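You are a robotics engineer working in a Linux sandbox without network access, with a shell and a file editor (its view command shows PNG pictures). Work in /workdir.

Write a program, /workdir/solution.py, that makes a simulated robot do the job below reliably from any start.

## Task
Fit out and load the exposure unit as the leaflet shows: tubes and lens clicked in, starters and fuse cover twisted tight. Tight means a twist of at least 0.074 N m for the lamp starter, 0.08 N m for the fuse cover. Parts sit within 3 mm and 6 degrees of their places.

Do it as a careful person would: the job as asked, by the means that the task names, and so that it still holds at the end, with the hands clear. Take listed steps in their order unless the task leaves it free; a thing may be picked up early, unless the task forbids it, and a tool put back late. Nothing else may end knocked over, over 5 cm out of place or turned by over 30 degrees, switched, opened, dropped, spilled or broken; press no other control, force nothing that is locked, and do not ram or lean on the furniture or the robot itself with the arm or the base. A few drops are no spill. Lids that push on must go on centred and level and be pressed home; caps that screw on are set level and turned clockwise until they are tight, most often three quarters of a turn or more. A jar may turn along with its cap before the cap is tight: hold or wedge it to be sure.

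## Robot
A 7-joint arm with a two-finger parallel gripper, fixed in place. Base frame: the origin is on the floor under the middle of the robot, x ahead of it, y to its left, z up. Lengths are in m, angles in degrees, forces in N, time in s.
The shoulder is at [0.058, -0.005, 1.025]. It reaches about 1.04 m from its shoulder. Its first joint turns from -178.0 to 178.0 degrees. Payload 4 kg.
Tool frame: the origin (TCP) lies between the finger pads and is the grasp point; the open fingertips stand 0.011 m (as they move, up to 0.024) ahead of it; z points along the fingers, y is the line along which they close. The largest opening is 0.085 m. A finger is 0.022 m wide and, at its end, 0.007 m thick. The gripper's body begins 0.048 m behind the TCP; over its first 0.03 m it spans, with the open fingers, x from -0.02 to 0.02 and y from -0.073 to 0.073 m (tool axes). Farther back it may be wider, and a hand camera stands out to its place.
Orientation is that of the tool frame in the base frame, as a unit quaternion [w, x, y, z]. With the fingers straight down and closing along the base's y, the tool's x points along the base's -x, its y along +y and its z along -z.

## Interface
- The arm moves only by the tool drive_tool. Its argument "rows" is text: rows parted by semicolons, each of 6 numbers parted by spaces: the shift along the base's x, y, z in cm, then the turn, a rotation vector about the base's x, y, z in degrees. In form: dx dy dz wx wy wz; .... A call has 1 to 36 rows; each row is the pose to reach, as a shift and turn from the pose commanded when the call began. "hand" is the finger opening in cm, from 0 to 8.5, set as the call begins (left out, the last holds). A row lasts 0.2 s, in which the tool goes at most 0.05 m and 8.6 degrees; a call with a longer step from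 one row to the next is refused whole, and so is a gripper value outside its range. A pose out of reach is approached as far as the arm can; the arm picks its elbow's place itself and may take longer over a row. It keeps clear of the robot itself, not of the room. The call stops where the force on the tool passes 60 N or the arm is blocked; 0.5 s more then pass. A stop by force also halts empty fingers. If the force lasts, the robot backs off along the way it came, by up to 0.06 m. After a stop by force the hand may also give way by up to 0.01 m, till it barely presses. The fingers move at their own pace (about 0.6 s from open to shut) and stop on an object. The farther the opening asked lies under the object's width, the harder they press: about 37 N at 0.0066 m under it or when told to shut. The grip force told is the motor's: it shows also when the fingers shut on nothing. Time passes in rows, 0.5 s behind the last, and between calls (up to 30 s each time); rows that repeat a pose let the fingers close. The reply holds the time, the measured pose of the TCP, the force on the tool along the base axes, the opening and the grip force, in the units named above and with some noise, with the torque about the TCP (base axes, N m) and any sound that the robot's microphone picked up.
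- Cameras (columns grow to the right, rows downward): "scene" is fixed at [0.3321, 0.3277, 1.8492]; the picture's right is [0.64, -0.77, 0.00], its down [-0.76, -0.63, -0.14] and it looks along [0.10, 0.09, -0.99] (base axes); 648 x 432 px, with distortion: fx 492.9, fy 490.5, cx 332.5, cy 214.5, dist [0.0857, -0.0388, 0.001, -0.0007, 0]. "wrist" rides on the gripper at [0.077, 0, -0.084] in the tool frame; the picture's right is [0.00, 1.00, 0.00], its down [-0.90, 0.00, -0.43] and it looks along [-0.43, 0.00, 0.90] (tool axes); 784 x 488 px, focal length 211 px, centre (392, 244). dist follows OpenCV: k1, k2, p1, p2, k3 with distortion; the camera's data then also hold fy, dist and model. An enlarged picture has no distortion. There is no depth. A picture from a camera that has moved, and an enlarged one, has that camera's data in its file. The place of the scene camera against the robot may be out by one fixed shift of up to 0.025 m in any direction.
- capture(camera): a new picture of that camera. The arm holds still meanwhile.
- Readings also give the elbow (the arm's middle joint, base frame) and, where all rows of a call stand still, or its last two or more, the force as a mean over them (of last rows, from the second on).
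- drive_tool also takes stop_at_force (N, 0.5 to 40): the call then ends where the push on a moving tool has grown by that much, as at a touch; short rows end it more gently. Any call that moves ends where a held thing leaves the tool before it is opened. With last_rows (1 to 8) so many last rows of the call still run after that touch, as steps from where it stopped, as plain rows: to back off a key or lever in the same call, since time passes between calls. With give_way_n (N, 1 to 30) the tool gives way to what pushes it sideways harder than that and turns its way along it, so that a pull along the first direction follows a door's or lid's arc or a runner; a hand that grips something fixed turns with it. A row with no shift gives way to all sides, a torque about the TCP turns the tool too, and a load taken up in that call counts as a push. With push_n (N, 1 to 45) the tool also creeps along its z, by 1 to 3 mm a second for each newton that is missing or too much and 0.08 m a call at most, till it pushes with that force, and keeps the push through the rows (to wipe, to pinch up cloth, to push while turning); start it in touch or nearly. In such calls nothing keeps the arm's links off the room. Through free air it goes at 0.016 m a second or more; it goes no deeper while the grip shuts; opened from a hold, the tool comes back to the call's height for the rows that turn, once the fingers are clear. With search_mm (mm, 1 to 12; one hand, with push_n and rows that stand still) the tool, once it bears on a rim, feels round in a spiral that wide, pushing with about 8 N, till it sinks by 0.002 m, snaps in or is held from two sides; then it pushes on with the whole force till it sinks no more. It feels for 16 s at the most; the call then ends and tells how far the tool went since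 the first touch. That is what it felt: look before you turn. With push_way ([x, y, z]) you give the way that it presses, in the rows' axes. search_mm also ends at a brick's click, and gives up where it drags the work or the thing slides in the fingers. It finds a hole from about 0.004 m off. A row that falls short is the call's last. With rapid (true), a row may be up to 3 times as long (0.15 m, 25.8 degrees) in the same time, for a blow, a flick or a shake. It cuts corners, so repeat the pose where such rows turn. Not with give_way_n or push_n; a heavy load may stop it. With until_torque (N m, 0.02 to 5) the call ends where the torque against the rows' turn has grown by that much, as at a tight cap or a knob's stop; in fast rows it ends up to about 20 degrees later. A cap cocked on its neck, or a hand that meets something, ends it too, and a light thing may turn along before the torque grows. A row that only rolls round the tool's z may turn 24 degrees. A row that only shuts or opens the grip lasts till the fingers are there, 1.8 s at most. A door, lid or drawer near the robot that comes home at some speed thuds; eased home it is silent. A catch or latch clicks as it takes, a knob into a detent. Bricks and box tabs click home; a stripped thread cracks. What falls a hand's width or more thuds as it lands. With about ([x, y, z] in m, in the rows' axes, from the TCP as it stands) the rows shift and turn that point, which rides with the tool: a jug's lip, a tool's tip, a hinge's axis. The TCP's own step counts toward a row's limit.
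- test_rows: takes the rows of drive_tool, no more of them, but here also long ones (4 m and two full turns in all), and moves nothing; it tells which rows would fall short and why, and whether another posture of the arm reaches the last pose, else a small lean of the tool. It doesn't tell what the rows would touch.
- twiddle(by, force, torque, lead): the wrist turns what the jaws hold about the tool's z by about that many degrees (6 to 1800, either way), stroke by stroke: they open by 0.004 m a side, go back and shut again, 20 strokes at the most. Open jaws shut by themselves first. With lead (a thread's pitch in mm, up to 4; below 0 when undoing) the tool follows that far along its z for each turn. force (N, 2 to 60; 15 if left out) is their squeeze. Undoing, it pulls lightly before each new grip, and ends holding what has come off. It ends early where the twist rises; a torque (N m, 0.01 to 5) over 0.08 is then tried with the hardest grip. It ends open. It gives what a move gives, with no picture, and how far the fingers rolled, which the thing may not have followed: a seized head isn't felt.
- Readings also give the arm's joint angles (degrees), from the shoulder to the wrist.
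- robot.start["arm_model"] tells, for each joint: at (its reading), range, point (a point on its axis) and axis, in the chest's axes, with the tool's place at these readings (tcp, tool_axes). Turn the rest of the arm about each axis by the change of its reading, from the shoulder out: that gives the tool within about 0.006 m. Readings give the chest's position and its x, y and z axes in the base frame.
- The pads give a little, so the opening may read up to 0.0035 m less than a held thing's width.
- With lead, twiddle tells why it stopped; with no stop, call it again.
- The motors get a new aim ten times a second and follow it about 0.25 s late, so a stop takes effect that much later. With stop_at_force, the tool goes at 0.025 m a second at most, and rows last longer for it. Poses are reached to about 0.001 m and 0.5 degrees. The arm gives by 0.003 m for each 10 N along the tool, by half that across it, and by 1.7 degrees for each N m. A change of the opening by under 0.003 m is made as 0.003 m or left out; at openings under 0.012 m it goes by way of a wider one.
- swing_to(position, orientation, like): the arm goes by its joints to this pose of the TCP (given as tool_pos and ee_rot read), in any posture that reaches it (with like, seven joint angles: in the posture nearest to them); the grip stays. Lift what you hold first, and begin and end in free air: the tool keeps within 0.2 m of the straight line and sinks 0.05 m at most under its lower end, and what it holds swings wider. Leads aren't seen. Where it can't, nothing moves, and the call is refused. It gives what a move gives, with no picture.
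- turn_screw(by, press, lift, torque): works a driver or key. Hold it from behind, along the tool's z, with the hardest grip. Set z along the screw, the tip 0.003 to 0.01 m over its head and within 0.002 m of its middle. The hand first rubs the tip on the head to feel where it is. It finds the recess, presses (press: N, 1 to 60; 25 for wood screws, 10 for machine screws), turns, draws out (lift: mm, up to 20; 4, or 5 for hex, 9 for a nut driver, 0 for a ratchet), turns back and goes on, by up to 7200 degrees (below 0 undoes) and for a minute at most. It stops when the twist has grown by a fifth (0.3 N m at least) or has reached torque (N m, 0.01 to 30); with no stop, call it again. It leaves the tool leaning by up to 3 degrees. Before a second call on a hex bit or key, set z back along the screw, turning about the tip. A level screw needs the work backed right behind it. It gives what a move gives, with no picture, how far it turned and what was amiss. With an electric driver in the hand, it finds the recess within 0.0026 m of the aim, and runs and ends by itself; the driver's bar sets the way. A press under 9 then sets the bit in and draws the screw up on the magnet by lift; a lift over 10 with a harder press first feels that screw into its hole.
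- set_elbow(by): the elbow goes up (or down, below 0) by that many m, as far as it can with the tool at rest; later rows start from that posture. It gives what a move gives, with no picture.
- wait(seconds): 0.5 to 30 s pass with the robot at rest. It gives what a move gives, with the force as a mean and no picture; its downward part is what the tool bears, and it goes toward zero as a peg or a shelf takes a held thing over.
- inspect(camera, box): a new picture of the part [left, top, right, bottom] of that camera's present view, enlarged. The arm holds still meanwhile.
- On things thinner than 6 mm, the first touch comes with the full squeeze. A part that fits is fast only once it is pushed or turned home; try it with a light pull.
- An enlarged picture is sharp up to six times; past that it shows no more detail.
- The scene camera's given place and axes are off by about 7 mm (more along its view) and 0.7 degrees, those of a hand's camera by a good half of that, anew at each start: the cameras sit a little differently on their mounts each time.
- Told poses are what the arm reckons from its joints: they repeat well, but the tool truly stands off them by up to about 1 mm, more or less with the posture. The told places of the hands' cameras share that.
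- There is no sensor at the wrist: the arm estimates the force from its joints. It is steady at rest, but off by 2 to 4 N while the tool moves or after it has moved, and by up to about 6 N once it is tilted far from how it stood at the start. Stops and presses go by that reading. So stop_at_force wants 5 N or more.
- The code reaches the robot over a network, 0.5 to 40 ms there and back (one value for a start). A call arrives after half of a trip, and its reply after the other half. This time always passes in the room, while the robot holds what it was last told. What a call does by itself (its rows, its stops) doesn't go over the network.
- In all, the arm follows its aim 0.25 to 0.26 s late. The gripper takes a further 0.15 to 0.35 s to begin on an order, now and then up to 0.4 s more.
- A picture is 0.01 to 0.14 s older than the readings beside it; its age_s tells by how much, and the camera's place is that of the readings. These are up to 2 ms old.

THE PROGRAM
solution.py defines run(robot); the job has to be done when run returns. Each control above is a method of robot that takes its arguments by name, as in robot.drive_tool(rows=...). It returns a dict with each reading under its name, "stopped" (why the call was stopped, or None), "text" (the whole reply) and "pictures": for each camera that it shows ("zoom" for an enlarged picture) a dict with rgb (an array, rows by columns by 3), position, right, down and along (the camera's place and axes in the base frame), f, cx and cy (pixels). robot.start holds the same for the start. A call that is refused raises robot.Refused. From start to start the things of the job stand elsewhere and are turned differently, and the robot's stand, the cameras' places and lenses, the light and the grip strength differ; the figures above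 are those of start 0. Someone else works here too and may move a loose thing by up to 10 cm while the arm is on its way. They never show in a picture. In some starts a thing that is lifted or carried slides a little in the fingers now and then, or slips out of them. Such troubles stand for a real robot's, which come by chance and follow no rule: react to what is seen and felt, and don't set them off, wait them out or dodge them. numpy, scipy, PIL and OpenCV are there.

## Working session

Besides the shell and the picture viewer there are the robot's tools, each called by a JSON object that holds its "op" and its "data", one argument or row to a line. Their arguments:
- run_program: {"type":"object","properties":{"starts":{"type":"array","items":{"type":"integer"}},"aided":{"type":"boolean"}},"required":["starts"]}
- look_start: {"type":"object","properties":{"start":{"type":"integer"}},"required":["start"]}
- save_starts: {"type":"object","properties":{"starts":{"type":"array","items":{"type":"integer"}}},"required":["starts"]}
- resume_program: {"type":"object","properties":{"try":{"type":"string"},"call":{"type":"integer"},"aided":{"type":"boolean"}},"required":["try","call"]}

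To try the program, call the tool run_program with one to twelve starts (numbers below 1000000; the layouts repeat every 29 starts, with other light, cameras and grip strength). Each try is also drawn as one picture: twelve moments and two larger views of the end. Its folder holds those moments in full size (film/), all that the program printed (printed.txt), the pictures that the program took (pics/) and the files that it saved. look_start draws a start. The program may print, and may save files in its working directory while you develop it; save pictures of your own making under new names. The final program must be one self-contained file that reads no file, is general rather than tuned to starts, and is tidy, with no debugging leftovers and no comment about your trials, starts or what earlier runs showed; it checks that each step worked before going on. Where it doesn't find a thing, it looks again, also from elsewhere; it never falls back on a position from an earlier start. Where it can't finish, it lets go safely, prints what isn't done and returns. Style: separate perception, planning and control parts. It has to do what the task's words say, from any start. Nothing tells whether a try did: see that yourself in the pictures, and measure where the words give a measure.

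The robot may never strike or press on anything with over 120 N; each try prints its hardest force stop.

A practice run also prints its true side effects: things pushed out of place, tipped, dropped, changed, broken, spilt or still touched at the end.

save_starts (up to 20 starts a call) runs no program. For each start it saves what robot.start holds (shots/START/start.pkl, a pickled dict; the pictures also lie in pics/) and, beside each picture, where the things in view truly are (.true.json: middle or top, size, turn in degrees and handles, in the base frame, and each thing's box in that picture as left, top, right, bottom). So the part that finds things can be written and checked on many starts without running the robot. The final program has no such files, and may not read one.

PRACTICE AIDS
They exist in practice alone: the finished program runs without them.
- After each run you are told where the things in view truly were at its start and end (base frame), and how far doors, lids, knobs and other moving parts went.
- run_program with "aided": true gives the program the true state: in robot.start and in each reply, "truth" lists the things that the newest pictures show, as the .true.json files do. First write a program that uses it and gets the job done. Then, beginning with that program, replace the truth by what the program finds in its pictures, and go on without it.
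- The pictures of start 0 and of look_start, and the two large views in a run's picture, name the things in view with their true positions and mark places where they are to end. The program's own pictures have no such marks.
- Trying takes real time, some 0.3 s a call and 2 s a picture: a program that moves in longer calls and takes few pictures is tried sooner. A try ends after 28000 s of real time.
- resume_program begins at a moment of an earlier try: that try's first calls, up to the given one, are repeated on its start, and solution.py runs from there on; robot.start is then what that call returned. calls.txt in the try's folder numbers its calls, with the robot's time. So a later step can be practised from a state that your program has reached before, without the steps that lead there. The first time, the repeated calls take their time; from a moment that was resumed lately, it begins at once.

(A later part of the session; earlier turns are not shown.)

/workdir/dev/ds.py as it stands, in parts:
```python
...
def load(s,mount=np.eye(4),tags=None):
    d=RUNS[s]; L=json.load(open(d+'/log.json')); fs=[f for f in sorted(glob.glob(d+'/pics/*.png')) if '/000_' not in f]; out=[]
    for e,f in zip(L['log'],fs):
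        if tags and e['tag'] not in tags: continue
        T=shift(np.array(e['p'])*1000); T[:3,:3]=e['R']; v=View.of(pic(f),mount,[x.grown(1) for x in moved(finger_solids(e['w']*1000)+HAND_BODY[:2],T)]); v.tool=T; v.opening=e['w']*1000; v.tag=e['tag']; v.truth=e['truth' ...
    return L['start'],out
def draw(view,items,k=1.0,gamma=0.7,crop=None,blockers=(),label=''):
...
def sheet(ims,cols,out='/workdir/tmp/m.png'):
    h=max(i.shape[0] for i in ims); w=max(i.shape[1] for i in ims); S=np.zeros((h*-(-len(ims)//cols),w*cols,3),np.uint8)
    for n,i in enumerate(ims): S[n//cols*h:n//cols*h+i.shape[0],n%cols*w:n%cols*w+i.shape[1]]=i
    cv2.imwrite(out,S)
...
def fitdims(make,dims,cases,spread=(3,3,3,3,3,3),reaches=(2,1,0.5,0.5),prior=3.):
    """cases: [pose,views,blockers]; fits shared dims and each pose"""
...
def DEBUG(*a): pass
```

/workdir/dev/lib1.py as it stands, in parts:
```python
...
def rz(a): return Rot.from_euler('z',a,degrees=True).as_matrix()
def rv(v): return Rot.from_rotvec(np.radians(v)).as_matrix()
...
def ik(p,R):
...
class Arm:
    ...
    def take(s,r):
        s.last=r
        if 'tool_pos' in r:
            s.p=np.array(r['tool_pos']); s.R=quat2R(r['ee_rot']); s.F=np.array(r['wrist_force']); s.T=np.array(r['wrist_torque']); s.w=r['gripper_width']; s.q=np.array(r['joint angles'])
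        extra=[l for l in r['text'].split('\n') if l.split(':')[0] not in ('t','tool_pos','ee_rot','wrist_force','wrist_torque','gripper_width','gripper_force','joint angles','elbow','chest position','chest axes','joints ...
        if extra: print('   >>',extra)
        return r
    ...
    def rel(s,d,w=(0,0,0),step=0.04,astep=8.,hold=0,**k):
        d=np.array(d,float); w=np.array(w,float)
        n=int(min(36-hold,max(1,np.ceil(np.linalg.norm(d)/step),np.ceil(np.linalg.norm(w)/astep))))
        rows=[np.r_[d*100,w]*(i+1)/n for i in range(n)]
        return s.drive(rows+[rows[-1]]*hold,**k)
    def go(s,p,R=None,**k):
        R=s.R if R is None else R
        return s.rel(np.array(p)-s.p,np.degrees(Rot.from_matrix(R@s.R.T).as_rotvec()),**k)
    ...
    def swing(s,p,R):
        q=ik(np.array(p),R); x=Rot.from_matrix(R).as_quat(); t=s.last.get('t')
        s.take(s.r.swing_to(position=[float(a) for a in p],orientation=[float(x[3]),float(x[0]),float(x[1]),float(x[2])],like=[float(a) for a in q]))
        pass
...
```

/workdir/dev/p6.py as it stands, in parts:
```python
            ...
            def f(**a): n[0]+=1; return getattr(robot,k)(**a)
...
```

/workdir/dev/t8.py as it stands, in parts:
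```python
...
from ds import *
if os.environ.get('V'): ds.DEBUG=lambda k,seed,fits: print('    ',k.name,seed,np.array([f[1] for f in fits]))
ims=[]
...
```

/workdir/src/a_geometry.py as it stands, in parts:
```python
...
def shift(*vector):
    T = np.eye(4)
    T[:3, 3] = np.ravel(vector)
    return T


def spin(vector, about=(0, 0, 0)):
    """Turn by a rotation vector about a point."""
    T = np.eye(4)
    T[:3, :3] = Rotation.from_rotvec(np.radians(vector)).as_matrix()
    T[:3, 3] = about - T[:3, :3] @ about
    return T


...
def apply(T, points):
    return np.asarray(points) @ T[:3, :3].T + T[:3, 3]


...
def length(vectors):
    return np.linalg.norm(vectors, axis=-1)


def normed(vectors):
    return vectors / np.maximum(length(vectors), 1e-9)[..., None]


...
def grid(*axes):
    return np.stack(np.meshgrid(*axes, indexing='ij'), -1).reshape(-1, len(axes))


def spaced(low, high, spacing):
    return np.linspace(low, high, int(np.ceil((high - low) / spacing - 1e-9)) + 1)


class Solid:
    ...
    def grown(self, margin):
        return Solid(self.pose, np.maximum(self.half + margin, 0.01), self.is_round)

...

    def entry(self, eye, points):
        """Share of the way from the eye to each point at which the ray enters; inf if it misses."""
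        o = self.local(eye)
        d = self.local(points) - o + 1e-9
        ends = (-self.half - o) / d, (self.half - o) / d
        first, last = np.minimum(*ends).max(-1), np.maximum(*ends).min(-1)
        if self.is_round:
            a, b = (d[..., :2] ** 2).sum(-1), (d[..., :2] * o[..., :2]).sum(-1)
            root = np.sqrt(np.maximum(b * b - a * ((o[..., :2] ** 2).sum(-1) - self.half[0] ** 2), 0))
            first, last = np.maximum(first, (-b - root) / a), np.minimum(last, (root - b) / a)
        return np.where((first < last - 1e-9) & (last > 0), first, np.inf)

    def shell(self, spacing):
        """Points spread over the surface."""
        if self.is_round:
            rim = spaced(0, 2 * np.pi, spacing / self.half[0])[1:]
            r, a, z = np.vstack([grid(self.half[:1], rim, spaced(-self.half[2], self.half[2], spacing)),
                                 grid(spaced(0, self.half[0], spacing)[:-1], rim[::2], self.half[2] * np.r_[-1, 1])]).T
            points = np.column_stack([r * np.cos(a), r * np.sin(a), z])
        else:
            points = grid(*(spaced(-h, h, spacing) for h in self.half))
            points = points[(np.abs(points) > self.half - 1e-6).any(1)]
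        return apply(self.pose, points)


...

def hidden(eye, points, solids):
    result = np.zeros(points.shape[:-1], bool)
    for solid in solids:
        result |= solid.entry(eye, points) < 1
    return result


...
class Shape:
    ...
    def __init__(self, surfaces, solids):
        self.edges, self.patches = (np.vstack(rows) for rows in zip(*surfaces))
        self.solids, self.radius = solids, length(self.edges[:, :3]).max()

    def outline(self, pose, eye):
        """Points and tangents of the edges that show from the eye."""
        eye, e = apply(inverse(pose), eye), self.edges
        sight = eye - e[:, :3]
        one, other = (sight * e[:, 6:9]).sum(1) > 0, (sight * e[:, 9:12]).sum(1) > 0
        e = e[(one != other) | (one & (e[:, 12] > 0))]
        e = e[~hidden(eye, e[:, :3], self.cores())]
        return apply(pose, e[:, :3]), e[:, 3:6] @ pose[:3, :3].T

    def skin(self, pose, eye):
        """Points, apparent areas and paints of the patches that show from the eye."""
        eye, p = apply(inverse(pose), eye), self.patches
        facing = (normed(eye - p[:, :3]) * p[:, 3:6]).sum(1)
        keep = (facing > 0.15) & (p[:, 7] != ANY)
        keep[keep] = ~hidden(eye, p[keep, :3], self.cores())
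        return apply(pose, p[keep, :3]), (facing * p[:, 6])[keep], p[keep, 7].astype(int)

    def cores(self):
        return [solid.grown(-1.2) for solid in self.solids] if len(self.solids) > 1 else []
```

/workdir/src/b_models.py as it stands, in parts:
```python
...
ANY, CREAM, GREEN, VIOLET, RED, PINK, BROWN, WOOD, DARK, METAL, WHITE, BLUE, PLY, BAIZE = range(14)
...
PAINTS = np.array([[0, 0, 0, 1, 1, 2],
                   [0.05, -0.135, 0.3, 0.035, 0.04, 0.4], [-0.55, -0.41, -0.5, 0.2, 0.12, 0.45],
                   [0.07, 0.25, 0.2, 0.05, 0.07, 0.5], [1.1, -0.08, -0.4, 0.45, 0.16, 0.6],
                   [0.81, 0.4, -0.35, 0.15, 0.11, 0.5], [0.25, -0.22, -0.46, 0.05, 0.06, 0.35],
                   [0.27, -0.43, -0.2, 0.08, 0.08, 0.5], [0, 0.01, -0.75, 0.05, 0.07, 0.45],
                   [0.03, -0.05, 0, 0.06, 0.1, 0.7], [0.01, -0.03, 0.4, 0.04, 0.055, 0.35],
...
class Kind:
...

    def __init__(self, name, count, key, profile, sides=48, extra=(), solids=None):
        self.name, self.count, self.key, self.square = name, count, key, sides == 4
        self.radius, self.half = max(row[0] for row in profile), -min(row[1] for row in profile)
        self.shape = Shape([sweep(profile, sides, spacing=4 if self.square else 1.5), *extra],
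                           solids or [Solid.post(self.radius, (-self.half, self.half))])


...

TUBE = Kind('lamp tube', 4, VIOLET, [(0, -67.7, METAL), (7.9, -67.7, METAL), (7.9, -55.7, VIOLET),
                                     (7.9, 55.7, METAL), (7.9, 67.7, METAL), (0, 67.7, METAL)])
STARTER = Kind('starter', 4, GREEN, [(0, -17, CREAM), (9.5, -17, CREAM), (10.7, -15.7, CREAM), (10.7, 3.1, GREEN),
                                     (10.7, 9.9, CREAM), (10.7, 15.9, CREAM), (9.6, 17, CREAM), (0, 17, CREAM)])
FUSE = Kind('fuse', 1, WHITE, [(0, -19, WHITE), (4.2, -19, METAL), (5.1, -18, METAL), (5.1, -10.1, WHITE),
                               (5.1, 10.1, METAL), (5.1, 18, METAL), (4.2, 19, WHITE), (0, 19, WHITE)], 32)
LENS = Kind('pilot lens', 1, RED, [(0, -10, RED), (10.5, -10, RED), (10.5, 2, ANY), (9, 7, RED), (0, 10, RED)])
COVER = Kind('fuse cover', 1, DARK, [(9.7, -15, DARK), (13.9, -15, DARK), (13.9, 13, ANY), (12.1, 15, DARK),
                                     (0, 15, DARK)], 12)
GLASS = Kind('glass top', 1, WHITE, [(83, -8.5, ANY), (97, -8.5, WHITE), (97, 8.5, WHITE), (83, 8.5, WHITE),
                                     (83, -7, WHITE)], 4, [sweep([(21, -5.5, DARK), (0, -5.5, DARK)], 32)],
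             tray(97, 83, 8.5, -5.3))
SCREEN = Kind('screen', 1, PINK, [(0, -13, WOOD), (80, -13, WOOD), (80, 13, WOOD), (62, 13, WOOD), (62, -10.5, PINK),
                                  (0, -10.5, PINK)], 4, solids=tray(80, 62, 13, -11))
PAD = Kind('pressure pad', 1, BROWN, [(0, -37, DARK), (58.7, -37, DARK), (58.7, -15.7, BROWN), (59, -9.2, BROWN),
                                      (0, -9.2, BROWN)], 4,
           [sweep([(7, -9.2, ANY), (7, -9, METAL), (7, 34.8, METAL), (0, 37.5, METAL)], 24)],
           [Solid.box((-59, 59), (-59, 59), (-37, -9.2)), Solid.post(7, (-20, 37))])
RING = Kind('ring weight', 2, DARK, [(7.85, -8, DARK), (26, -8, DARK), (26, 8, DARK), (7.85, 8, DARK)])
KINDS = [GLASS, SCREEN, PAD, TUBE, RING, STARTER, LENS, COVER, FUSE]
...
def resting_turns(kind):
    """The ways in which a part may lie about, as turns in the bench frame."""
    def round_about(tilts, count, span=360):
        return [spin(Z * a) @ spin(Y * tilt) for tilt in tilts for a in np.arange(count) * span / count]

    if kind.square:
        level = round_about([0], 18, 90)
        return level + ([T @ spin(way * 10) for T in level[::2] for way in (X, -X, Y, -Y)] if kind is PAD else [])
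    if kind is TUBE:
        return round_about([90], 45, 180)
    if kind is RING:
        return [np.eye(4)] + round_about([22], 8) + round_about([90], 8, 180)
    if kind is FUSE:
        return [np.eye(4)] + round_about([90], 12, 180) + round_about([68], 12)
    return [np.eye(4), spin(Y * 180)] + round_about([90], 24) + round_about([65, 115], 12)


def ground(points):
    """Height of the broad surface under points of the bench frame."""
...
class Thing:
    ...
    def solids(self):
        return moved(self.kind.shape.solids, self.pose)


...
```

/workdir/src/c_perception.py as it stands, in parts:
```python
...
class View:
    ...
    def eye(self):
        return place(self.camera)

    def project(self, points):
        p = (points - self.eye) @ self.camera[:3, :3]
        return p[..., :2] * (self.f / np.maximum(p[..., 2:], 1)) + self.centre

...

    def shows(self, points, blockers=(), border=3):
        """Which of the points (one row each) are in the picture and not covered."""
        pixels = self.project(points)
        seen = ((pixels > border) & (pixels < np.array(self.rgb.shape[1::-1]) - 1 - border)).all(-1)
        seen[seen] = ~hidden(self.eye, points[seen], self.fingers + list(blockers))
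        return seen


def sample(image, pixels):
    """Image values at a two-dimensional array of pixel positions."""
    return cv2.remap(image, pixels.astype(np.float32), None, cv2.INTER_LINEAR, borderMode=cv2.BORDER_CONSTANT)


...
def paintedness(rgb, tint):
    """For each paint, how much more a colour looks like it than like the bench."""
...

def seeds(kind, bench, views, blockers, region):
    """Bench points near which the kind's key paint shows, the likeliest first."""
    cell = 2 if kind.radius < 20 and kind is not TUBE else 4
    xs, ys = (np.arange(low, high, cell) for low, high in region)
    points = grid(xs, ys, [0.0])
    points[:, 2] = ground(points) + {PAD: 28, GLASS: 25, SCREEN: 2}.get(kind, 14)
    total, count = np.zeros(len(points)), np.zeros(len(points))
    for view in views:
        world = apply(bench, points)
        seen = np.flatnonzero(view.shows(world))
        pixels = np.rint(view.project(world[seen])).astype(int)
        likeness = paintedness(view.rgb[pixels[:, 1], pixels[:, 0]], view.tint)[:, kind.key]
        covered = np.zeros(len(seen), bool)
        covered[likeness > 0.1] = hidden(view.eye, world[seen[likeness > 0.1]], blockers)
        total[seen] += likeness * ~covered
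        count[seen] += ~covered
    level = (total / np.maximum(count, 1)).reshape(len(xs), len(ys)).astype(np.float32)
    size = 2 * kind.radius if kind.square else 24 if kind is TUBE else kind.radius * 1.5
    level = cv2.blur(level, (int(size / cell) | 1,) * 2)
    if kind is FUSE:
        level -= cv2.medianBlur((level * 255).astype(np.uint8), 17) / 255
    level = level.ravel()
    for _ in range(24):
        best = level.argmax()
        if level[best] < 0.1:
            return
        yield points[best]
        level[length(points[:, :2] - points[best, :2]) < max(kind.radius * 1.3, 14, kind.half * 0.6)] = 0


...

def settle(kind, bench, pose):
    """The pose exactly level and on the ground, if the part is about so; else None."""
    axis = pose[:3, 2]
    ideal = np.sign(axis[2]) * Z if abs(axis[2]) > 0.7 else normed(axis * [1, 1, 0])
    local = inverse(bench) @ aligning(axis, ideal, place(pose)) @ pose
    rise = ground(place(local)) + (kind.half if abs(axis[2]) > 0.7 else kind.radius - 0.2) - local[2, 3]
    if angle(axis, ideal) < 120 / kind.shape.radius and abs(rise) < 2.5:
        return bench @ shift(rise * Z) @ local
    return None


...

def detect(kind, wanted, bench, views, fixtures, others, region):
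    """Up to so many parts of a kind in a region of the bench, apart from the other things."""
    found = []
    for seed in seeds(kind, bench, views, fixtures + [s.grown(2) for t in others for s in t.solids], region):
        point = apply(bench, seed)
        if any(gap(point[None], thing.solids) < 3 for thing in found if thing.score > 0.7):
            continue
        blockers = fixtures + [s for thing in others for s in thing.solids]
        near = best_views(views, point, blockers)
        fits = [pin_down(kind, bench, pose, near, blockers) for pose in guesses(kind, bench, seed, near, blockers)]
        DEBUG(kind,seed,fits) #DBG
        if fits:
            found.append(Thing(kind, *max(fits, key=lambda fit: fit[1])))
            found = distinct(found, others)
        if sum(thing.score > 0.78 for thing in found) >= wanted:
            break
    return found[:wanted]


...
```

```bash
cd /workdir && export OMP_NUM_THREADS=1 OPENBLAS_NUM_THREADS=1 && python - <<'E'
p='src/a_geometry.py'; s=open(p).read()
i=s.index('def hidden'); j=s.index('def gap')
s=s[:i]+'''class Crowd(Solid):
    """Many solids at once, to test rays against all of them."""

    def __init__(self, solids):
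        self.poses = np.array([solid.pose for solid in solids])
        self.half = np.array([solid.half for solid in solids])[:, None]
        self.is_round = np.array([solid.is_round for solid in solids])[:, None]


def hidden(eye, points, solids):
    """Which of the points (one row each) have a solid between them and the eye."""
    if not (len(solids) and len(points)):
        return np.zeros(len(points), bool)
    poses, half = np.array([s.pose for s in solids]), np.array([s.half for s in solids])
    rays, centres = points - eye, poses[:, :3, 3] - eye
    distance = length(centres)
    near_ray = centres @ normed(rays).T > np.sqrt(np.maximum(distance ** 2 - length(half) ** 2, 0))[:, None]
    which, ray = np.nonzero(near_ray | (distance < length(half))[:, None])
    start = -np.einsum('si,sij->sj', centres, poses[:, :3, :3])[which]
    way, half = np.einsum('ni,nij->nj', rays[ray], poses[which, :3, :3]) + 1e-9, half[which]
    ends = (-half - start) / way, (half - start) / way
    first, last = np.minimum(*ends).max(1), np.maximum(*ends).min(1)
    a, b = (way[:, :2] ** 2).sum(1), (way[:, :2] * start[:, :2]).sum(1)
    root = np.sqrt(np.maximum(b * b - a * ((start[:, :2] ** 2).sum(1) - half[:, 0] ** 2), 0))
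    is_round = np.array([s.is_round for s in solids])[which]
    first = np.where(is_round, np.maximum(first, (-b - root) / a), first)
    last = np.where(is_round, np.minimum(last, (root - b) / a), last)
    return np.bincount(ray[(first < np.minimum(last - 1e-9, 1)) & (last > 0)], minlength=len(points)) > 0


'''+s[j:]
i=s.index('class Crowd'); j=s.index('def hidden'); s=s[:i]+s[j:]
i=s.index('    def entry'); j=s.index('    def shell'); s=s[:i]+s[j:]
s=s.replace('''        self.edges, self.patches = (np.vstack(rows) for rows in zip(*surfaces))
        self.solids, self.radius = solids, length(self.edges[:, :3]).max()
''','''        self.edges, patches = (np.vstack(rows) for rows in zip(*surfaces))
        self.solids, self.radius = solids, length(self.edges[:, :3]).max()
        self.cores = [solid.grown(-1.2) for solid in solids] if len(solids) > 1 else []
        patches = patches[patches[:, 7] != ANY]
        self.patches = patches[np.random.default_rng(0).choice(len(patches), 500, p=patches[:, 6] / patches[:, 6].sum())]
        self.patches[:, 6] = patches[:, 6].sum() / 500
''').replace("self.cores()","self.cores").replace("keep = (facing > 0.15) & (p[:, 7] != ANY)","keep = facing > 0.15")
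i=s.index('\n    def cores'); s=s[:i]+'\n\n'
s=s.replace('''        sight = eye - e[:, :3]
        one, other = (sight * e[:, 6:9]).sum(1) > 0, (sight * e[:, 9:12]).sum(1) > 0
''','''        one, other = (e[:, k:k + 3] @ eye > level for k, level in zip((6, 9), self.levels))
''').replace('''        patches = patches[patches[:, 7] != ANY]
''','''        self.levels = [(self.edges[:, :3] * self.edges[:, k:k + 3]).sum(1) for k in (6, 9)]
        patches = patches[patches[:, 7] != ANY]
''')
s=s.replace("    return np.linalg.norm(vectors, axis=-1)","    return np.sqrt(np.einsum('...i,...i', vectors, vectors))")
open(p,'w').write(s)

p='src/b_models.py'; s=open(p).read()
s=s.replace("def __init__(self, name, count, key, profile","def __init__(self, name, count, keys, profile").replace("self.key, self.square = name, count, key,","self.keys, self.square = name, count, keys,")
for a,b in [("4, VIOLET,","4, [VIOLET],"),("4, GREEN,","4, [GREEN, GREEN, CREAM],"),("'fuse', 1, WHITE,","'fuse', 1, [WHITE],"),("1, RED,","1, [RED],"),("1, DARK,","1, [DARK],"),("top', 1, WHITE,","top', 1, [WHITE],"),("1, PINK,","1, [PINK],"),("1, BROWN,","1, [BROWN],"),("2, DARK,","2, [DARK],")]:
    assert a in s,a; s=s.replace(a,b,1) if a not in ("1, DARK,","2, DARK,","1, RED,","1, PINK,","1, BROWN,") else s.replace("', "+a,"', "+b,1)
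s=s.replace("spacing=4 if self.square else 1.5)","spacing=4 if self.half > 20 or self.square else 1.5)")
open(p,'w').write(s)

p='src/c_perception.py'; s=open(p).read()
i=s.index('def seeds'); j=s.index('def settle')
s=s[:i]+'''def seeds(kind, bench, views, blockers, region, on_unit):
    """Bench points near which the kind's key paints show, the likeliest first."""
    cell = 2 if kind.shape.radius < 25 else 4
    xs, ys = (np.arange(low, high, cell) for low, high in region)
    points = grid(xs, ys, [0.0])
    heights = ground(points)
    points[:, 2] = heights + {PAD: 28, GLASS: 25, SCREEN: 2}.get(kind, 14)
    world, total, count = apply(bench, points), np.zeros(len(points)), np.zeros(len(points))
    for view in views:
        seen = np.flatnonzero(view.frames(world) & ((heights <= 0) | on_unit))
        columns, rows = np.rint(view.project(world[seen])).astype(int).T
        likeness = paintedness(view.rgb[rows, columns], view.tint)[:, kind.keys].sum(1)
        clear = np.ones(len(seen), bool)
        clear[likeness > 0.1] = view.shows(world[seen[likeness > 0.1]], blockers)
        total[seen] += likeness * clear
        count[seen] += clear
    level = (total / np.maximum(count, 1)).reshape(len(xs), len(ys)).astype(np.float32)
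    size = int((2 if kind.square else 1.4) * kind.radius / cell) | 1
    level = cv2.blur(level, (size, size))
    if not kind.square:
        level = cv2.morphologyEx(level, cv2.MORPH_TOPHAT, np.ones((4 * size + 1,) * 2))
    level = level.ravel()
    for _ in range(2 * kind.count + 8):
        best = level.argmax()
        if level[best] < 0.1:
            return
        yield points[best]
        level[length(points[:, :2] - points[best, :2]) < max(kind.radius * 1.5, 14, kind.half * 0.5)] = 0


def evidence(window):
    """Per pixel: the likeness to each paint, then the edge strength in eight directions."""
    gx, gy = window.slopes
    edges = [length(gx * np.cos(a) + gy * np.sin(a)) for a in np.arange(8, dtype=np.float32) * np.pi / 8]
    edges = [np.maximum(a - b, 0) / (a + 0.06) for a, b in zip(edges, edges[4:] + edges[:4])]
    return np.dstack([paintedness(window.rgb, window.tint), cv2.dilate(np.dstack(edges), np.ones((2, 2)))])


def guesses(kind, bench, seed, views, blockers, count=3):
    """The resting poses at a bench point that best fit the views."""
    pixel = float(np.clip(kind.shape.radius / 30, 0.6, 2))
    span = 66 if kind is TUBE else 14 + 0.4 * kind.radius
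    offsets = grid(*[spaced(-span, span, min(2.5 * pixel, 3))] * 2, [0.0])
    centre = apply(bench, seed)
    windows = [view.window(centre, kind.shape.radius + 1.2 * span + 12, pixel) for view in views]
    maps, ranked = [evidence(window) for window in windows], []
    for turn in resting_turns(kind):
        near = offsets if kind.square else offsets[kind.shape.solids[0].distance(offsets @ turn[:3, :3]) < 9]
        spots, body = near + seed * [1, 1, 0], apply(turn, kind.shape.patches[:40, :3]) * [0.8, 0.8, 1]
        lowest = apply(turn, kind.shape.edges[:, :3])[:, 2].min()
        spots[:, 2] = (ground(spots[:, None] + body) - body[:, 2]).max(1) + body[:, 2].min() - lowest
        pose, score, weight = bench @ shift(seed) @ turn, np.zeros(len(spots)), 1e-6
        for view, window, layers in zip(views, windows, maps):
            outline, tangents = kind.shape.outline(pose, view.eye)
            skin, areas, paints = kind.shape.skin(pose, view.eye)
            along = window.project(outline + tangents) - window.project(outline)
            directions = np.rint(np.arctan2(along[:, 1], along[:, 0]) * 8 / np.pi + 4).astype(int) % 8
            a, b = evenly(length(along), 60), evenly(areas / np.sqrt(np.bincount(paints, areas)[paints]), 60)
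            points, layer = np.vstack([outline[a], skin[b]]), np.r_[directions[a] + len(PAINTS), paints[b]]
            seen = view.shows(points, blockers)
            moves = window.project(apply(bench, spots)) - window.project(centre)
            strides = np.array([1, len(layers)]) * layers.shape[2]
            index = np.rint(window.project(points[seen])).astype(int) @ strides + layer[seen]
            score += layers.take(index + (np.rint(moves).astype(int) @ strides)[:, None], mode='clip').sum(1)
            weight += 0.7 * seen.sum() + 0.3 * len(seen)
        ranked.append((score.max() / weight, bench @ shift(spots[score.argmax()]) @ turn))
    ranked.sort(key=lambda entry: -entry[0])
    DEBUG(kind,seed,ranked[:3]) #DBG
    return [pose for score, pose in ranked[:count] if score > max(0.88 * ranked[0][0], 0.25)]


def evenly(weights, count):
    """Indices of so many samples, spread by weight."""
    return np.searchsorted(np.cumsum(weights), (np.arange(count) + 0.5) / count * weights.sum())


'''+s[j:]
i=s.index('    def shows'); j=s.index('def sample')
s=s[:i]+'''    def frames(self, points, border=3):
        pixels = self.project(points)
        return ((pixels > border) & (pixels < np.array(self.rgb.shape[1::-1]) - 1 - border)).all(-1)

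    def shows(self, points, blockers=(), border=3):
        """Which of the points (one row each) are in the picture and not covered."""
        seen = self.frames(points, border)
        seen[seen] = ~hidden(self.eye, points[seen], self.fingers + list(blockers))
        return seen


'''+s[j:]
s=s.replace("fixtures, others, region):","fixtures, others, region, on_unit=False):").replace("for s in t.solids], region):","for s in t.solids], region, on_unit):")
s=s.replace("        DEBUG(kind,seed,fits) #DBG\n","        DEBUG(kind,seed,[f[::-1] for f in fits]) #DBG\n").replace("thing.score > 0.78","thing.score > 0.72").replace("thing.solids) < 3 for","thing.solids) < 6 for")
open(p,'w').write(s)
E
cd dev; sed -i 's/np.array(\[f\[1\] for f in fits\])/np.array([f[0] for f in fits])/' t8.py; V=1 python -m cProfile -s tottime t8.py 0 | head -75 | cut -c1-150
```

```text
     glass top [-296.  -22.   25.] [0.6  0.59 0.56]
     glass top [-296.  -22.   25.] [0.64 0.88 0.49]
     screen [316.  14.   2.] [0.51 0.45 0.42]
     screen [316.  14.   2.] [0.91 0.91]
     pressure pad [ 488. -154.   28.] [0.7  0.66 0.65]
     pressure pad [ 488. -154.   28.] [0.85 0.85 0.44]
     lamp tube [ -68. -142.   14.] [0.75 0.69 0.68]
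     lamp tube [ -68. -142.   14.] [0.86 0.86 0.86]
     lamp tube [ 136. -142.   14.] [0.78 0.72 0.7 ]
     lamp tube [ 136. -142.   14.] [0.84 0.84 0.84]
     lamp tube [ -80. -190.   14.] [0.74 0.7  0.67]
     lamp tube [ -80. -190.   14.] [0.86 0.86 0.85]
     lamp tube [ 124. -246.    2.] [0.73 0.7  0.69]
     lamp tube [ 124. -246.    2.] [0.82 0.82 0.82]
     ring weight [-252.   10.   14.] [0.43 0.43 0.42]
     ring weight [-252.   10.   14.] [0.25 0.15 0.2 ]
     ring weight [-260. -142.   14.] [0.65 0.57 0.56]
     ring weight [-260. -142.   14.] [0.96]
     ring weight [-236. -206.   14.] [0.43 0.41 0.39]
     ring weight [-236. -206.   14.] [0.37 0.2  0.23]
     ring weight [-368. -174.   14.] [0.57 0.52 0.51]
     ring weight [-368. -174.   14.] [0.91 0.75 0.72]
     starter [366. -66.  14.] [0.68 0.59 0.57]
     starter [366. -66.  14.] [0.92]
     starter [308. -86.  14.] [0.7  0.6  0.56]
     starter [308. -86.  14.] [0.89]
     starter [ 242. -130.   14.] [0.68 0.63 0.6 ]
     starter [ 242. -130.   14.] [0.89 0.89]
     starter [ 332. -236.    2.] [0.7  0.59 0.44]
     starter [ 332. -236.    2.] [0.91]
     pilot lens [638.  18.   2.] [0.61 0.6  0.6 ]
     pilot lens [638.  18.   2.] [0.55 0.44 0.44]
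     pilot lens [-190. -118.   14.] [0.72 0.7  0.64]
     pilot lens [-190. -118.   14.] [0.82 0.82 0.59]
     fuse cover [-236. -206.   14.] [0.64 0.59 0.55]
     fuse cover [-236. -206.   14.] [0.74 0.54]
     fuse [-478. -156.    2.] [0.29 0.23 0.22]
     fuse [-478. -156.    2.] [0.26]
     fuse [-394. -158.   14.] [0.6 0.6 0.6]
     fuse [-394. -158.   14.] [0.39 0.39 0.41]
     fuse [-188. -216.    2.] [0.69 0.51 0.49]
     fuse [-188. -216.    2.] [0.74]
0 4 4s top 0.88 | scree 0.91 | pad 0.85 | tube 0.86 0.86 0.84 0.82 | weigh 0.96 0.91 | start 0.92 0.91(2mm 1d) 0.89 0.89 | lens 0.82(6mm 178d) | cover
         3717485 function calls (3702304 primitive calls) in 6.288 seconds

   Ordered by: internal time

   ncalls  tottime  percall  cumtime  percall filename:lineno(function)
    31513    0.750    0.000    0.750    0.000 {method 'reduce' of 'numpy.ufunc' objects}
    55884    0.543    0.000    0.792    0.000 _index_tricks_impl.py:344(__getitem__)
      210    0.494    0.002    0.923    0.004 sol_1000.py:475(paintedness)
     5932    0.365    0.000    0.792    0.000 sol_1000.py:142(hidden)
       21    0.350    0.017    2.457    0.117 sol_1000.py:672(guesses)
     2081    0.316    0.000    0.316    0.000 {method 'take' of 'numpy.ndarray' objects}
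    11006    0.205    0.000    0.212    0.000 sol_1000.py:446(project)
    60610    0.180    0.000    0.180    0.000 {built-in method numpy._core._multiarray_umath.c_einsum}
      140    0.150    0.001    0.150    0.001 {GaussianBlur}
   385133    0.148    0.000    0.148    0.000 {built-in method numpy.array}
      820    0.126    0.000    0.126    0.000 sol_1000.py:358(ground)
    52574    0.123    0.000    0.664    0.000 sol_1000.py:208(<genexpr>)
    55410    0.120    0.000    0.305    0.000 sol_1000.py:49(length)
       10    0.111    0.011    0.111    0.011 {imread}
       21    0.096    0.005    1.226    0.058 sol_1000.py:171(sweep)
     3548    0.088    0.000    0.088    0.000 {remap}
      568    0.087    0.000    0.565    0.001 sol_1000.py:495(__init__)
     4402    0.076    0.000    0.089    0.000 sol_1000.py:524(match)
   624279    0.073    0.000    0.073    0.000 {built-in method builtins.isinstance}
       37    0.071    0.002    0.827    0.022 sol_1000.py:634(seeds)
   499824    0.063    0.000    0.063    0.000 {method 'append' of 'list' objects}
    10352    0.060    0.000    0.061    0.000 sol_1000.py:41(apply)
     1596    0.059    0.000    0.168    0.000 sol_1000.py:233(skin)
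    15523    0.051    0.000    0.269    0.000 sol_1000.py:189(<genexpr>)
     2636    0.050    0.000    0.050    0.000 {method 'nonzero' of 'numpy.ndarray' objects}
      225    0.048    0.000    0.180    0.001 sol_1000.py:552(solve)
     2034    0.047    0.000    0.202    0.000 sol_1000.py:225(outline)
```

```bash
cd /workdir && export OMP_NUM_THREADS=1 OPENBLAS_NUM_THREADS=1 && python - <<'E'
p='src/b_models.py'; s=open(p).read()
s=s.replace('''    return [np.eye(4), spin(Y * 180)] + round_about([90], 24) + round_about([65, 115], 12)''','''    return round_about([0] if kind is LENS else [0, 180], 1) + round_about([90], 24) + round_about([65, 115], 12)''')
open(p,'w').write(s)
E
cd dev; python t8.py
```

```text
0 4 4s top 0.88 | scree 0.91 | pad 0.85 | tube 0.86 0.86 0.84 0.82 | weigh 0.96 0.91 | start 0.92 0.91(2mm 1d) 0.89 0.89 | lens 0.82 | cover 0.74 | fuse 0.74
1 4 4s top 0.89 | scree 0.71(18mm 0d) | pad 0.84 | tube 0.89(3mm 2d) 0.89 0.87 0.84(2mm 1d) | weigh 0.96 0.89 | start 0.94(1mm 130d) 0.87 0.86(2mm 21d) 0.86 | lens 0.84 | cover 0.83 | fuse 0.80
2 3 4s top 0.87(3mm 0d) | scree 0.65(18mm 0d) | pad 0.85(2mm 2d) | tube 0.88 0.87 0.87 0.86 | weigh 0.90 0.63(337mm 83d) | start 0.92 0.91 0.91 0.85 | lens 0.83 | cover 0.87 | fuse 0.66
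3 3 3s top 0.92 | scree 0.91 | pad 0.88 | tube 0.87 0.87 0.85 0.82 | weigh 0.95 0.91 | start 0.89 0.89 0.88 0.84 | lens 0.79 | cover 0.79 | fuse  MISSING
4 3 4s top 0.93(3mm 1d) | scree 0.91 | pad 0.90(3mm 2d) | tube 0.91 0.90 0.89 0.89 | weigh 0.99 0.97 | start 0.95(2mm 1d) 0.92 0.88(2mm 1d) 0.86 | lens 0.54(1111mm 149d) | cover 0.80 | fuse 0.68
5 4 5s top 0.65(10mm 2d) | scree 0.91 | pad 0.86 | tube 0.91 0.87 0.86 0.84 | weigh 0.96 0.94 | start 0.93 0.92 0.91 0.90 | lens 0.82 | cover 0.76 | fuse 0.87
6 4 7s top 0.81 | scree 0.87 | pad 0.66(11mm 15d) | tube 0.86 0.84(2mm 2d) 0.84 0.83(3mm 1d) | weigh 0.91 0.91(4mm 1d) | start 0.91 0.89 0.87 0.81 | lens 0.76 | cover 0.69 | fuse  MISSING
7 3 3s top 0.91 | scree 0.80 | pad 0.92 | tube 0.87 0.86 0.85 0.77 | weigh 0.98 0.97 | start 0.92 0.85 0.84 0.84 | lens 0.83 | cover 0.73 | fuse  MISSING
8 3 5s top 0.91 | scree  MISSING | pad 0.90 | tube 0.89 0.88 0.87(2mm 0d) 0.87 | weigh 0.90(3mm 0d) 0.66(319mm 59d) | start 0.91 0.90 0.90 0.86(2mm 0d) | lens 0.89 | cover 0.69(500mm 84d) | fuse 0.80
11 4 10s top 0.65(7mm 1d) | scree 0.77 | pad 0.75(4mm 2d) | tube 0.68(6mm 3d) 0.67 0.64(3mm 2d) 0.61(3mm 1d) | weigh 0.92 0.89 | start 0.88 0.77 0.75 0.72 | lens 0.63 | cover 0.82(3mm 170d) | fuse 0.75
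14 3 4s top 0.90 | scree 0.91 | pad 0.92 | tube 0.89 0.89 0.88 0.86 | weigh 0.97 0.63(598mm 83d) | start 0.92(1mm 52d) 0.92(1mm 26d) 0.90 0.90(2mm 45d) | lens 0.84 | cover 0.85 | fuse  MISSING
17 4 4s top 0.87 | scree 0.92 | pad 0.97 | tube 0.89 0.88 0.87 0.87 | weigh 0.97 0.96 | start 0.94 0.93 0.93 0.92 | lens 0.86 | cover 0.81 | fuse 0.65Traceback (most recent call last):
  File "/workdir/dev/t8.py", line 15, in <module>
    if e>2 or a>6 or th.score<0.6: ims.append(draw(best_views(sv,place(th.pose),fx)[0],[(k.shape,th.pose),(k.shape,T)],310,0.8,(place(th.pose),k.shape.radius*1.5),label='%d %s'%(s,o[-1])))
                                                   ~~~~~~~~~~~~~~~~~~~~~~~~~~~~~~~~^^^
IndexError: list index out of range
```

View /workdir/tmp/m.png

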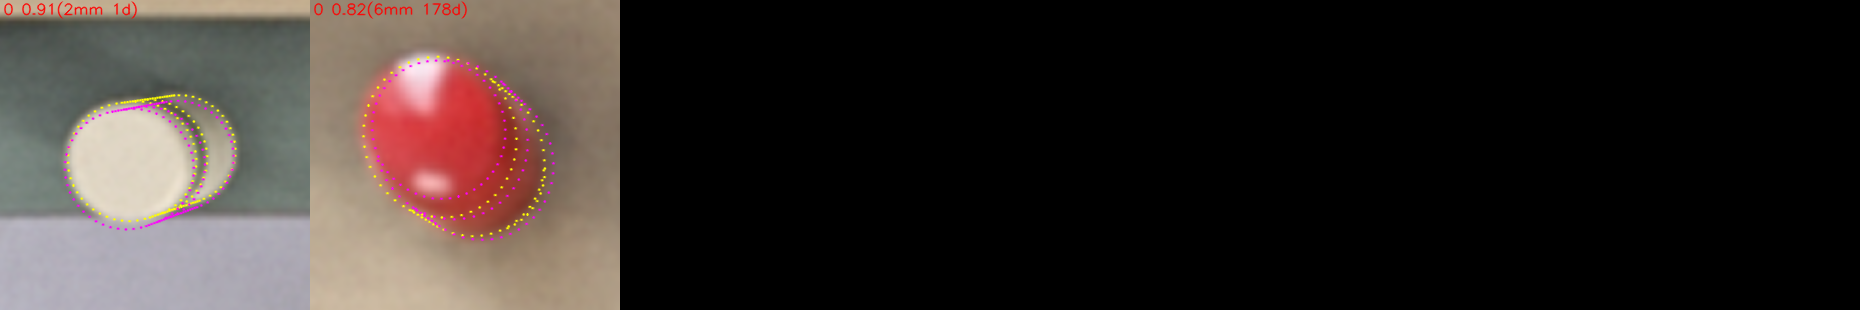

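```bash
cd /workdir
python - <<'E'
import pickle,numpy as np
print({(tuple(np.round(s['chest position'],3)),tuple(s['ee_rot'])) for s in (pickle.load(open(f'shots/{k}/start.pkl','rb')) for k in range(40))})
print([pickle.load(open(f'shots/{k}/start.pkl','rb'))['tool_pos'] for k in range(0,40,5)])
print(pickle.load(open(f'shots/0/start.pkl','rb'))['arm_model'])
E
cat > dev/p7.py <<'E'
def aim(head,tilt,roll=0):
    return rz(head)@rv([0,-tilt,0])@np.diag([1.,-1,-1])@rz(roll)
def run(robot):
    A=Arm(robot)
    def err(c,Rc): return ((A.p-c)*1e3).round(2),np.degrees(Rot.from_matrix(A.R@Rc.T).as_rotvec()).round(2)
    for p0,R0 in ((np.array([0.55,0.1,1.0]),aim(10,0)),(np.array([0.83,0.1,1.05]),aim(10,35))):
        A.swing(p0,R0); c=p0.copy(); print('swing',*err(c,R0),A.q)
        for d,hold in [((0,0,-10),0),((0,0,-10),0),((0,0,-10),3),((0,0,0),3),((.3,0,0),0),((.3,0,0),0),((.3,0,0),0),((.3,0,0),0),((-.3,0,0),0),((-.3,0,0),0),((-.3,0,0),0),((-.3,0,0),0),((0,.5,0),0),((0,.5,0),0),((0,-.5,0),0),((0,-.5,0),0),((0,0,-2),0),((0,0,-2),0),((0,0,-2),0),((0,0,20),0),((20,0,0),0),((0,0,-10),0),((-20,20,0),0),((0,0,-10),0),((0,0,-10),0)]:
            b=A.p.copy(); A.rel(np.array(d)*1e-3,step=0.005,hold=hold); c+=np.array(d)*1e-3; print(d,hold,'moved',((A.p-b)*1e3).round(2),*err(c,R0),A.F.round(1))
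        A.take(robot.wait(seconds=2)); print('wait',*err(c,R0))
    A.swing(np.array([0.55,0.1,1.0]),aim(10,0))
    for p,R in [((.45,.45,1.),aim(60,20,60)),((.7,-.2,1.),aim(-60,40,-40)),((.45,0,1.),aim(0,25,0)),((.5,.1,1.),aim(100,50,-100)),((.6,.1,1.),aim(0,0,0))]:
        A.go(np.array(p),R); print('go',*err(np.array(p),R),A.q,ik(np.array(p),R).round(0),A.last['elbow'])
    A.take(robot.set_elbow(by=0.3)); print('elbow',*err(np.array(p),R),A.q,A.last['elbow'],A.last['t'])
    print(robot.test_rows(rows='0 0 0 0 0 170; 0 0 0 0 0 200; 40 0 0 0 0 200'))
E
cat dev/lib1.py dev/p7.py > solution.py
```

```text
{((np.float64(-0.0), np.float64(-0.0), np.float64(1.025)), (0.0, 0.0, 1.0, -0.001)), ((np.float64(0.0), np.float64(-0.0), np.float64(1.025)), (0.0, 0.001, 1.0, -0.001)), ((np.float64(-0.0), np.float64(-0.0), np.float64(1.025)), (0.0, -0.002, 1.0, 0.001)), ((np.float64(-0.0), np.float64(-0.0), np.float64(1.025)), (0.0, -0.001, 1.0, 0.001)), ((np.float64(0.0), np.float64(-0.0), np.float64(1.025)), (0.001, 0.0, 1.0, 0.001)), ((np.float64(0.0), np.float64(0.0), np.float64(1.025)), (0.002, 0.001, 1.0, 0.0)), ((np.float64(0.0), np.float64(0.0), np.float64(1.025)), (0.001, 0.0, 1.0, 0.0)), ((np.float64(0.0), np.float64(0.0), np.float64(1.025)), (0.001, -0.001, 1.0, 0.0)), ((np.float64(-0.0), np.float64(-0.0), np.float64(1.025)), (0.001, 0.001, 1.0, 0.001)), ((np.float64(0.0), np.float64(-0.0), np.float64(1.025)), (0.0, 0.0, 1.0, 0.0)), ((np.float64(0.0), np.float64(-0.0), np.float64(1.025)), (0.0, 0.001, 1.0, 0.0)), ((np.float64(-0.0), np.float64(0.0), np.float64(1.025)), (0.0, 0.001, 1.0, 0.001)), ((np.float64(-0.0), np.float64(-0.0), np.float64(1.025)), (0.0, -0.001, 1.0, -0.001)), ((np.float64(-0.0), np.float64(0.0), np.float64(1.025)), (0.0, 0.0, 1.0, 0.001)), ((np.float64(0.0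), np.float64(0.0), np.float64(1.024)), (0.0, 0.0, 1.0, 0.0)), ((np.float64(-0.0), np.float64(0.0), np.float64(1.025)), (0.0, -0.001, 1.0, 0.0)), ((np.float64(0.0), np.float64(-0.0), np.float64(1.025)), (0.001, 0.001, 1.0, 0.0))}
[[0.5418, 0.0403, 1.0102], [-0.0042, 0.4279, 1.0914], [0.4602, -0.0, 1.0226], [0.0447, 0.3737, 1.0675], [-0.023, 0.4382, 1.0473], [0.392, 0.2396, 1.1142], [0.1044, 0.411, 1.0895], [0.3723, 0.2528, 1.0209]]
{'at': [-25.47, 34.93, -53.35, 78.97, 27.85, 79.69, 152.26], 'range': [[-175.0, 175.0], [-126.0, 126.0], [-175.0, 175.0], [2.0, 145.0], [-175.0, 175.0], [-117.0, 117.0], [-175.0, 175.0]], 'point': [[0.06, 0.0, -0.1284], [0.0577, -0.0049, 0.0], [0.1637, -0.0624, 0.1725], [0.2703, -0.109, 0.3479], [0.4497, -0.0084, 0.3136], [0.5419, 0.0402, 0.2947], [0.5419, 0.0403, 0.1272]], 'axis': [[0.0, 0.0, 1.0], [0.43, 0.9028, 0.0], [-0.517, 0.2462, -0.8198], [-0.3372, 0.8217, 0.4594], [-0.8712, -0.4574, 0.1786], [-0.4649, 0.8854, -0.0002], [-0.0004, 0.0001, 1.0]], 'slides': [False, False, False, False, False, False, False], 'tcp': [0.542, 0.0403, -0.0148], 'tool_axes': [[-1.0, 0.0007, -0.0004], [0.0007, 1.0, -0.0001], [0.0004, -0.0001, -1.0]]}
```

{"op": "run_program", "data": {
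  "starts": [8]
}}

```text
start 8: the program ran to its end; ended at 80 s after 62 calls; force stops 0; side effects: none; picture: runs/012_start8/film.png
truly, at the start (base frame, m): ring weight middle [0.108, 0.386, 0.758], turned 170.0 degrees; ring weight middle [0.051, 0.577, 0.756], turned -110.0 degrees; cartridge fuse middle [0.155, 0.32, 0.745], turned -46.0 degrees; glass top middle [0.257, 0.561, 0.768], turned -45.0 degrees; coated screen middle [0.765, 0.18, 0.765], turned 119.0 degrees; pressure pad middle [0.642, -0.04, 0.789], turned 136.0 degrees; lamp tube middle [0.305, 0.298, 0.764], turned -45.0 degrees; lamp tube middle [0.425, 0.178, 0.764], turned -45.0 degrees; lamp tube middle [0.272, 0.265, 0.764], turned -45.0 degrees; lamp tube middle [0.392, 0.145, 0.764], turned -45.0 degrees; lamp starter middle [0.542, 0.118, 0.763], turned 56.0 degrees; lamp starter middle [0.544, -0.014, 0.763], turned 30.0 degrees; lamp starter middle [0.566, 0.083, 0.763], turned 48.0 degrees; lamp starter middle [0.483, -0.011, 0.75], turned -153.0 degrees; fuse cover middle [0.085, 0.62, 0.754], turned -129.0 degrees; pilot lens middle [0.195, 0.419, 0.762], turned 116.0 degrees
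truly, at the end (base frame, m): ring weight middle [0.108, 0.386, 0.758], turned 170.0 degrees; ring weight middle [0.051, 0.577, 0.756], turned -110.0 degrees; cartridge fuse middle [0.155, 0.32, 0.745], turned -46.0 degrees; glass top middle [0.257, 0.561, 0.768], turned -45.0 degrees; coated screen middle [0.765, 0.18, 0.765], turned 119.0 degrees; pressure pad middle [0.642, -0.04, 0.789], turned 136.0 degrees; lamp tube middle [0.305, 0.298, 0.764], turned -45.0 degrees; lamp tube middle [0.425, 0.178, 0.764], turned -45.0 degrees; lamp tube middle [0.272, 0.265, 0.764], turned -45.0 degrees; lamp tube middle [0.392, 0.145, 0.764], turned -45.0 degrees; lamp starter middle [0.542, 0.118, 0.763], turned 56.0 degrees; lamp starter middle [0.544, -0.014, 0.763], turned 30.0 degrees; lamp starter middle [0.566, 0.083, 0.763], turned 48.0 degrees; lamp starter middle [0.483, -0.011, 0.75], turned -153.0 degrees; fuse cover middle [0.085, 0.62, 0.754], turned -129.0 degrees; pilot lens middle [0.195, 0.419, 0.762], turned 116.0 degrees
5 -0.7  1.3]
(0, 0.5, 0) 0 moved [ 0.   0.  -0.2] [ 0.1 -0.1  0. ] [-0.14  0.16  0.31] [ 0.5 -0.7  1.2]
(0, 0.5, 0) 0 moved [0. 0. 0.] [ 0.1 -0.6  0. ] [-0.14  0.16  0.31] [ 0.8 -0.7  1.1]
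(0, -0.5, 0) 0 moved [0. 0. 0.] [ 0.1 -0.1  0. ] [-0.14  0.16  0.31] [ 0.6 -0.7  1.3]
(0, -0.5, 0) 0 moved [0. 0. 0.] [0.1 0.4 0. ] [-0.14  0.16  0.31] [ 0.6 -0.6  1.4]
(0, 0, -2) 0 moved [ 0.   0.1 -2.5] [ 0.1  0.5 -0.5] [-0.14  0.16  0.31] [1.  0.1 0.9]
(0, 0, -2) 0 moved [-0.1 -0.3 -1.1] [0.  0.2 0.4] [-0.14  0.16  0.31] [0.6 0.1 0.6]
(0, 0, -2) 0 moved [ 0.2  0.1 -3.2] [ 0.2  0.3 -0.8] [-0.14  0.16  0.31] [1.1 0.1 1.1]
(0, 0, 20) 0 moved [-0.6 -0.2 20.9] [-0.4  0.1  0.1] [-0.14  0.16  0.31] [ 0.1 -1.  -1.5]
(20, 0, 0) 0 moved [20.2 -0.5 -0.6] [-0.2 -0.4 -0.5] [-0.14  0.16  0.31] [-1.3 -1.1 -0.4]
(0, 0, -10) 0 moved [ 0.1  0.  -9.6] [-0.1 -0.4 -0.1] [-0.14  0.16  0.31] [-1.2 -1.3  1.3]
(-20, 20, 0) 0 moved [-20.   20.6   0.8] [-0.1  0.2  0.7] [-0.24  0.04  0.27] [ 0.6 -0.4 -0.1]
(0, 0, -10) 0 moved [  0.6  -0.2 -10.8] [ 0.5 -0.  -0.1] [-0.14  0.16  0.31] [ 0.6 -1.2  2.2]
(0, 0, -10) 0 moved [-0.2  0.  -9.7] [ 0.3 -0.   0.2] [-0.13  0.05  0.31] [-1.1 -0.7  1.8]
wait [ 0.2 -0.1  0.2] [-0.25  0.15  0.28]
go [ 0.6  0.1 -0.1] [-0.16  0.21  0.02] [ 44.5  28.1  -3.3  81.4  -3.6  51.4 -45.4] [ 47.  28.   0.  82.  -6.  51. -44.] [0.205, 0.1352, 1.396]
go [0.2 0.7 0.5] [ 0.14 -0.38  0.16] [ 10.5  37.7  24.1  77.4  24.3  44.6 -28.2] [ -3.  37.  -0.  76.  44.  51. -41.] [0.316, 0.0411, 1.356]
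go [ 0.5 -0.9 -1.3] [-0.11  0.04 -0.02] [  7.2  -1.2   7.4 123.1   0.3  33.1   0. ] [ -95.    7. -102.  123.   17.   35.  -17.] [0.053, -0.0061, 1.445]
go [ 0.2 -0.3  0.4] [-0.05 -0.25 -0.04] [  -3.3   34.8   19.8   89.9  -51.2   92.3 -122.4] [ -16.   34.    0.   89.  -44.   85. -129.] [0.301, -0.0199, 1.369]
go [-0.8 -0.3 -0.1] [-0.23  0.    0.11] [  8.9  34.9  -3.   66.3   2.   78.9 -11.7] [ 10.  35.   0.  66.  -0.  79. -10.] [0.2991, 0.0319, 1.3698]
   >> ['out of reach, approached as far as the arm can: row 1']
elbow [-0.5 -0.4 -0.1] [-0.23  0.11 -0.11] [  8.9  35.   -2.9  66.2   1.9  79.  -11.8] [0.2991, 0.0319, 1.3698] 79.8
{'stopped': None, 'text': 'would fall short: row 3 (row 3: joint 7 at its end (1 is at the shoulder); short by 0.292 m and 0.0 degrees; no clear posture reaches the last pose from here)', 'would fall short': 'row 3 (row 3: joint 7 at its end (1 is at the shoulder); short by 0.292 m and 0.0 degrees; no clear posture reaches the last pose from here)', 'pictures': {}}
```

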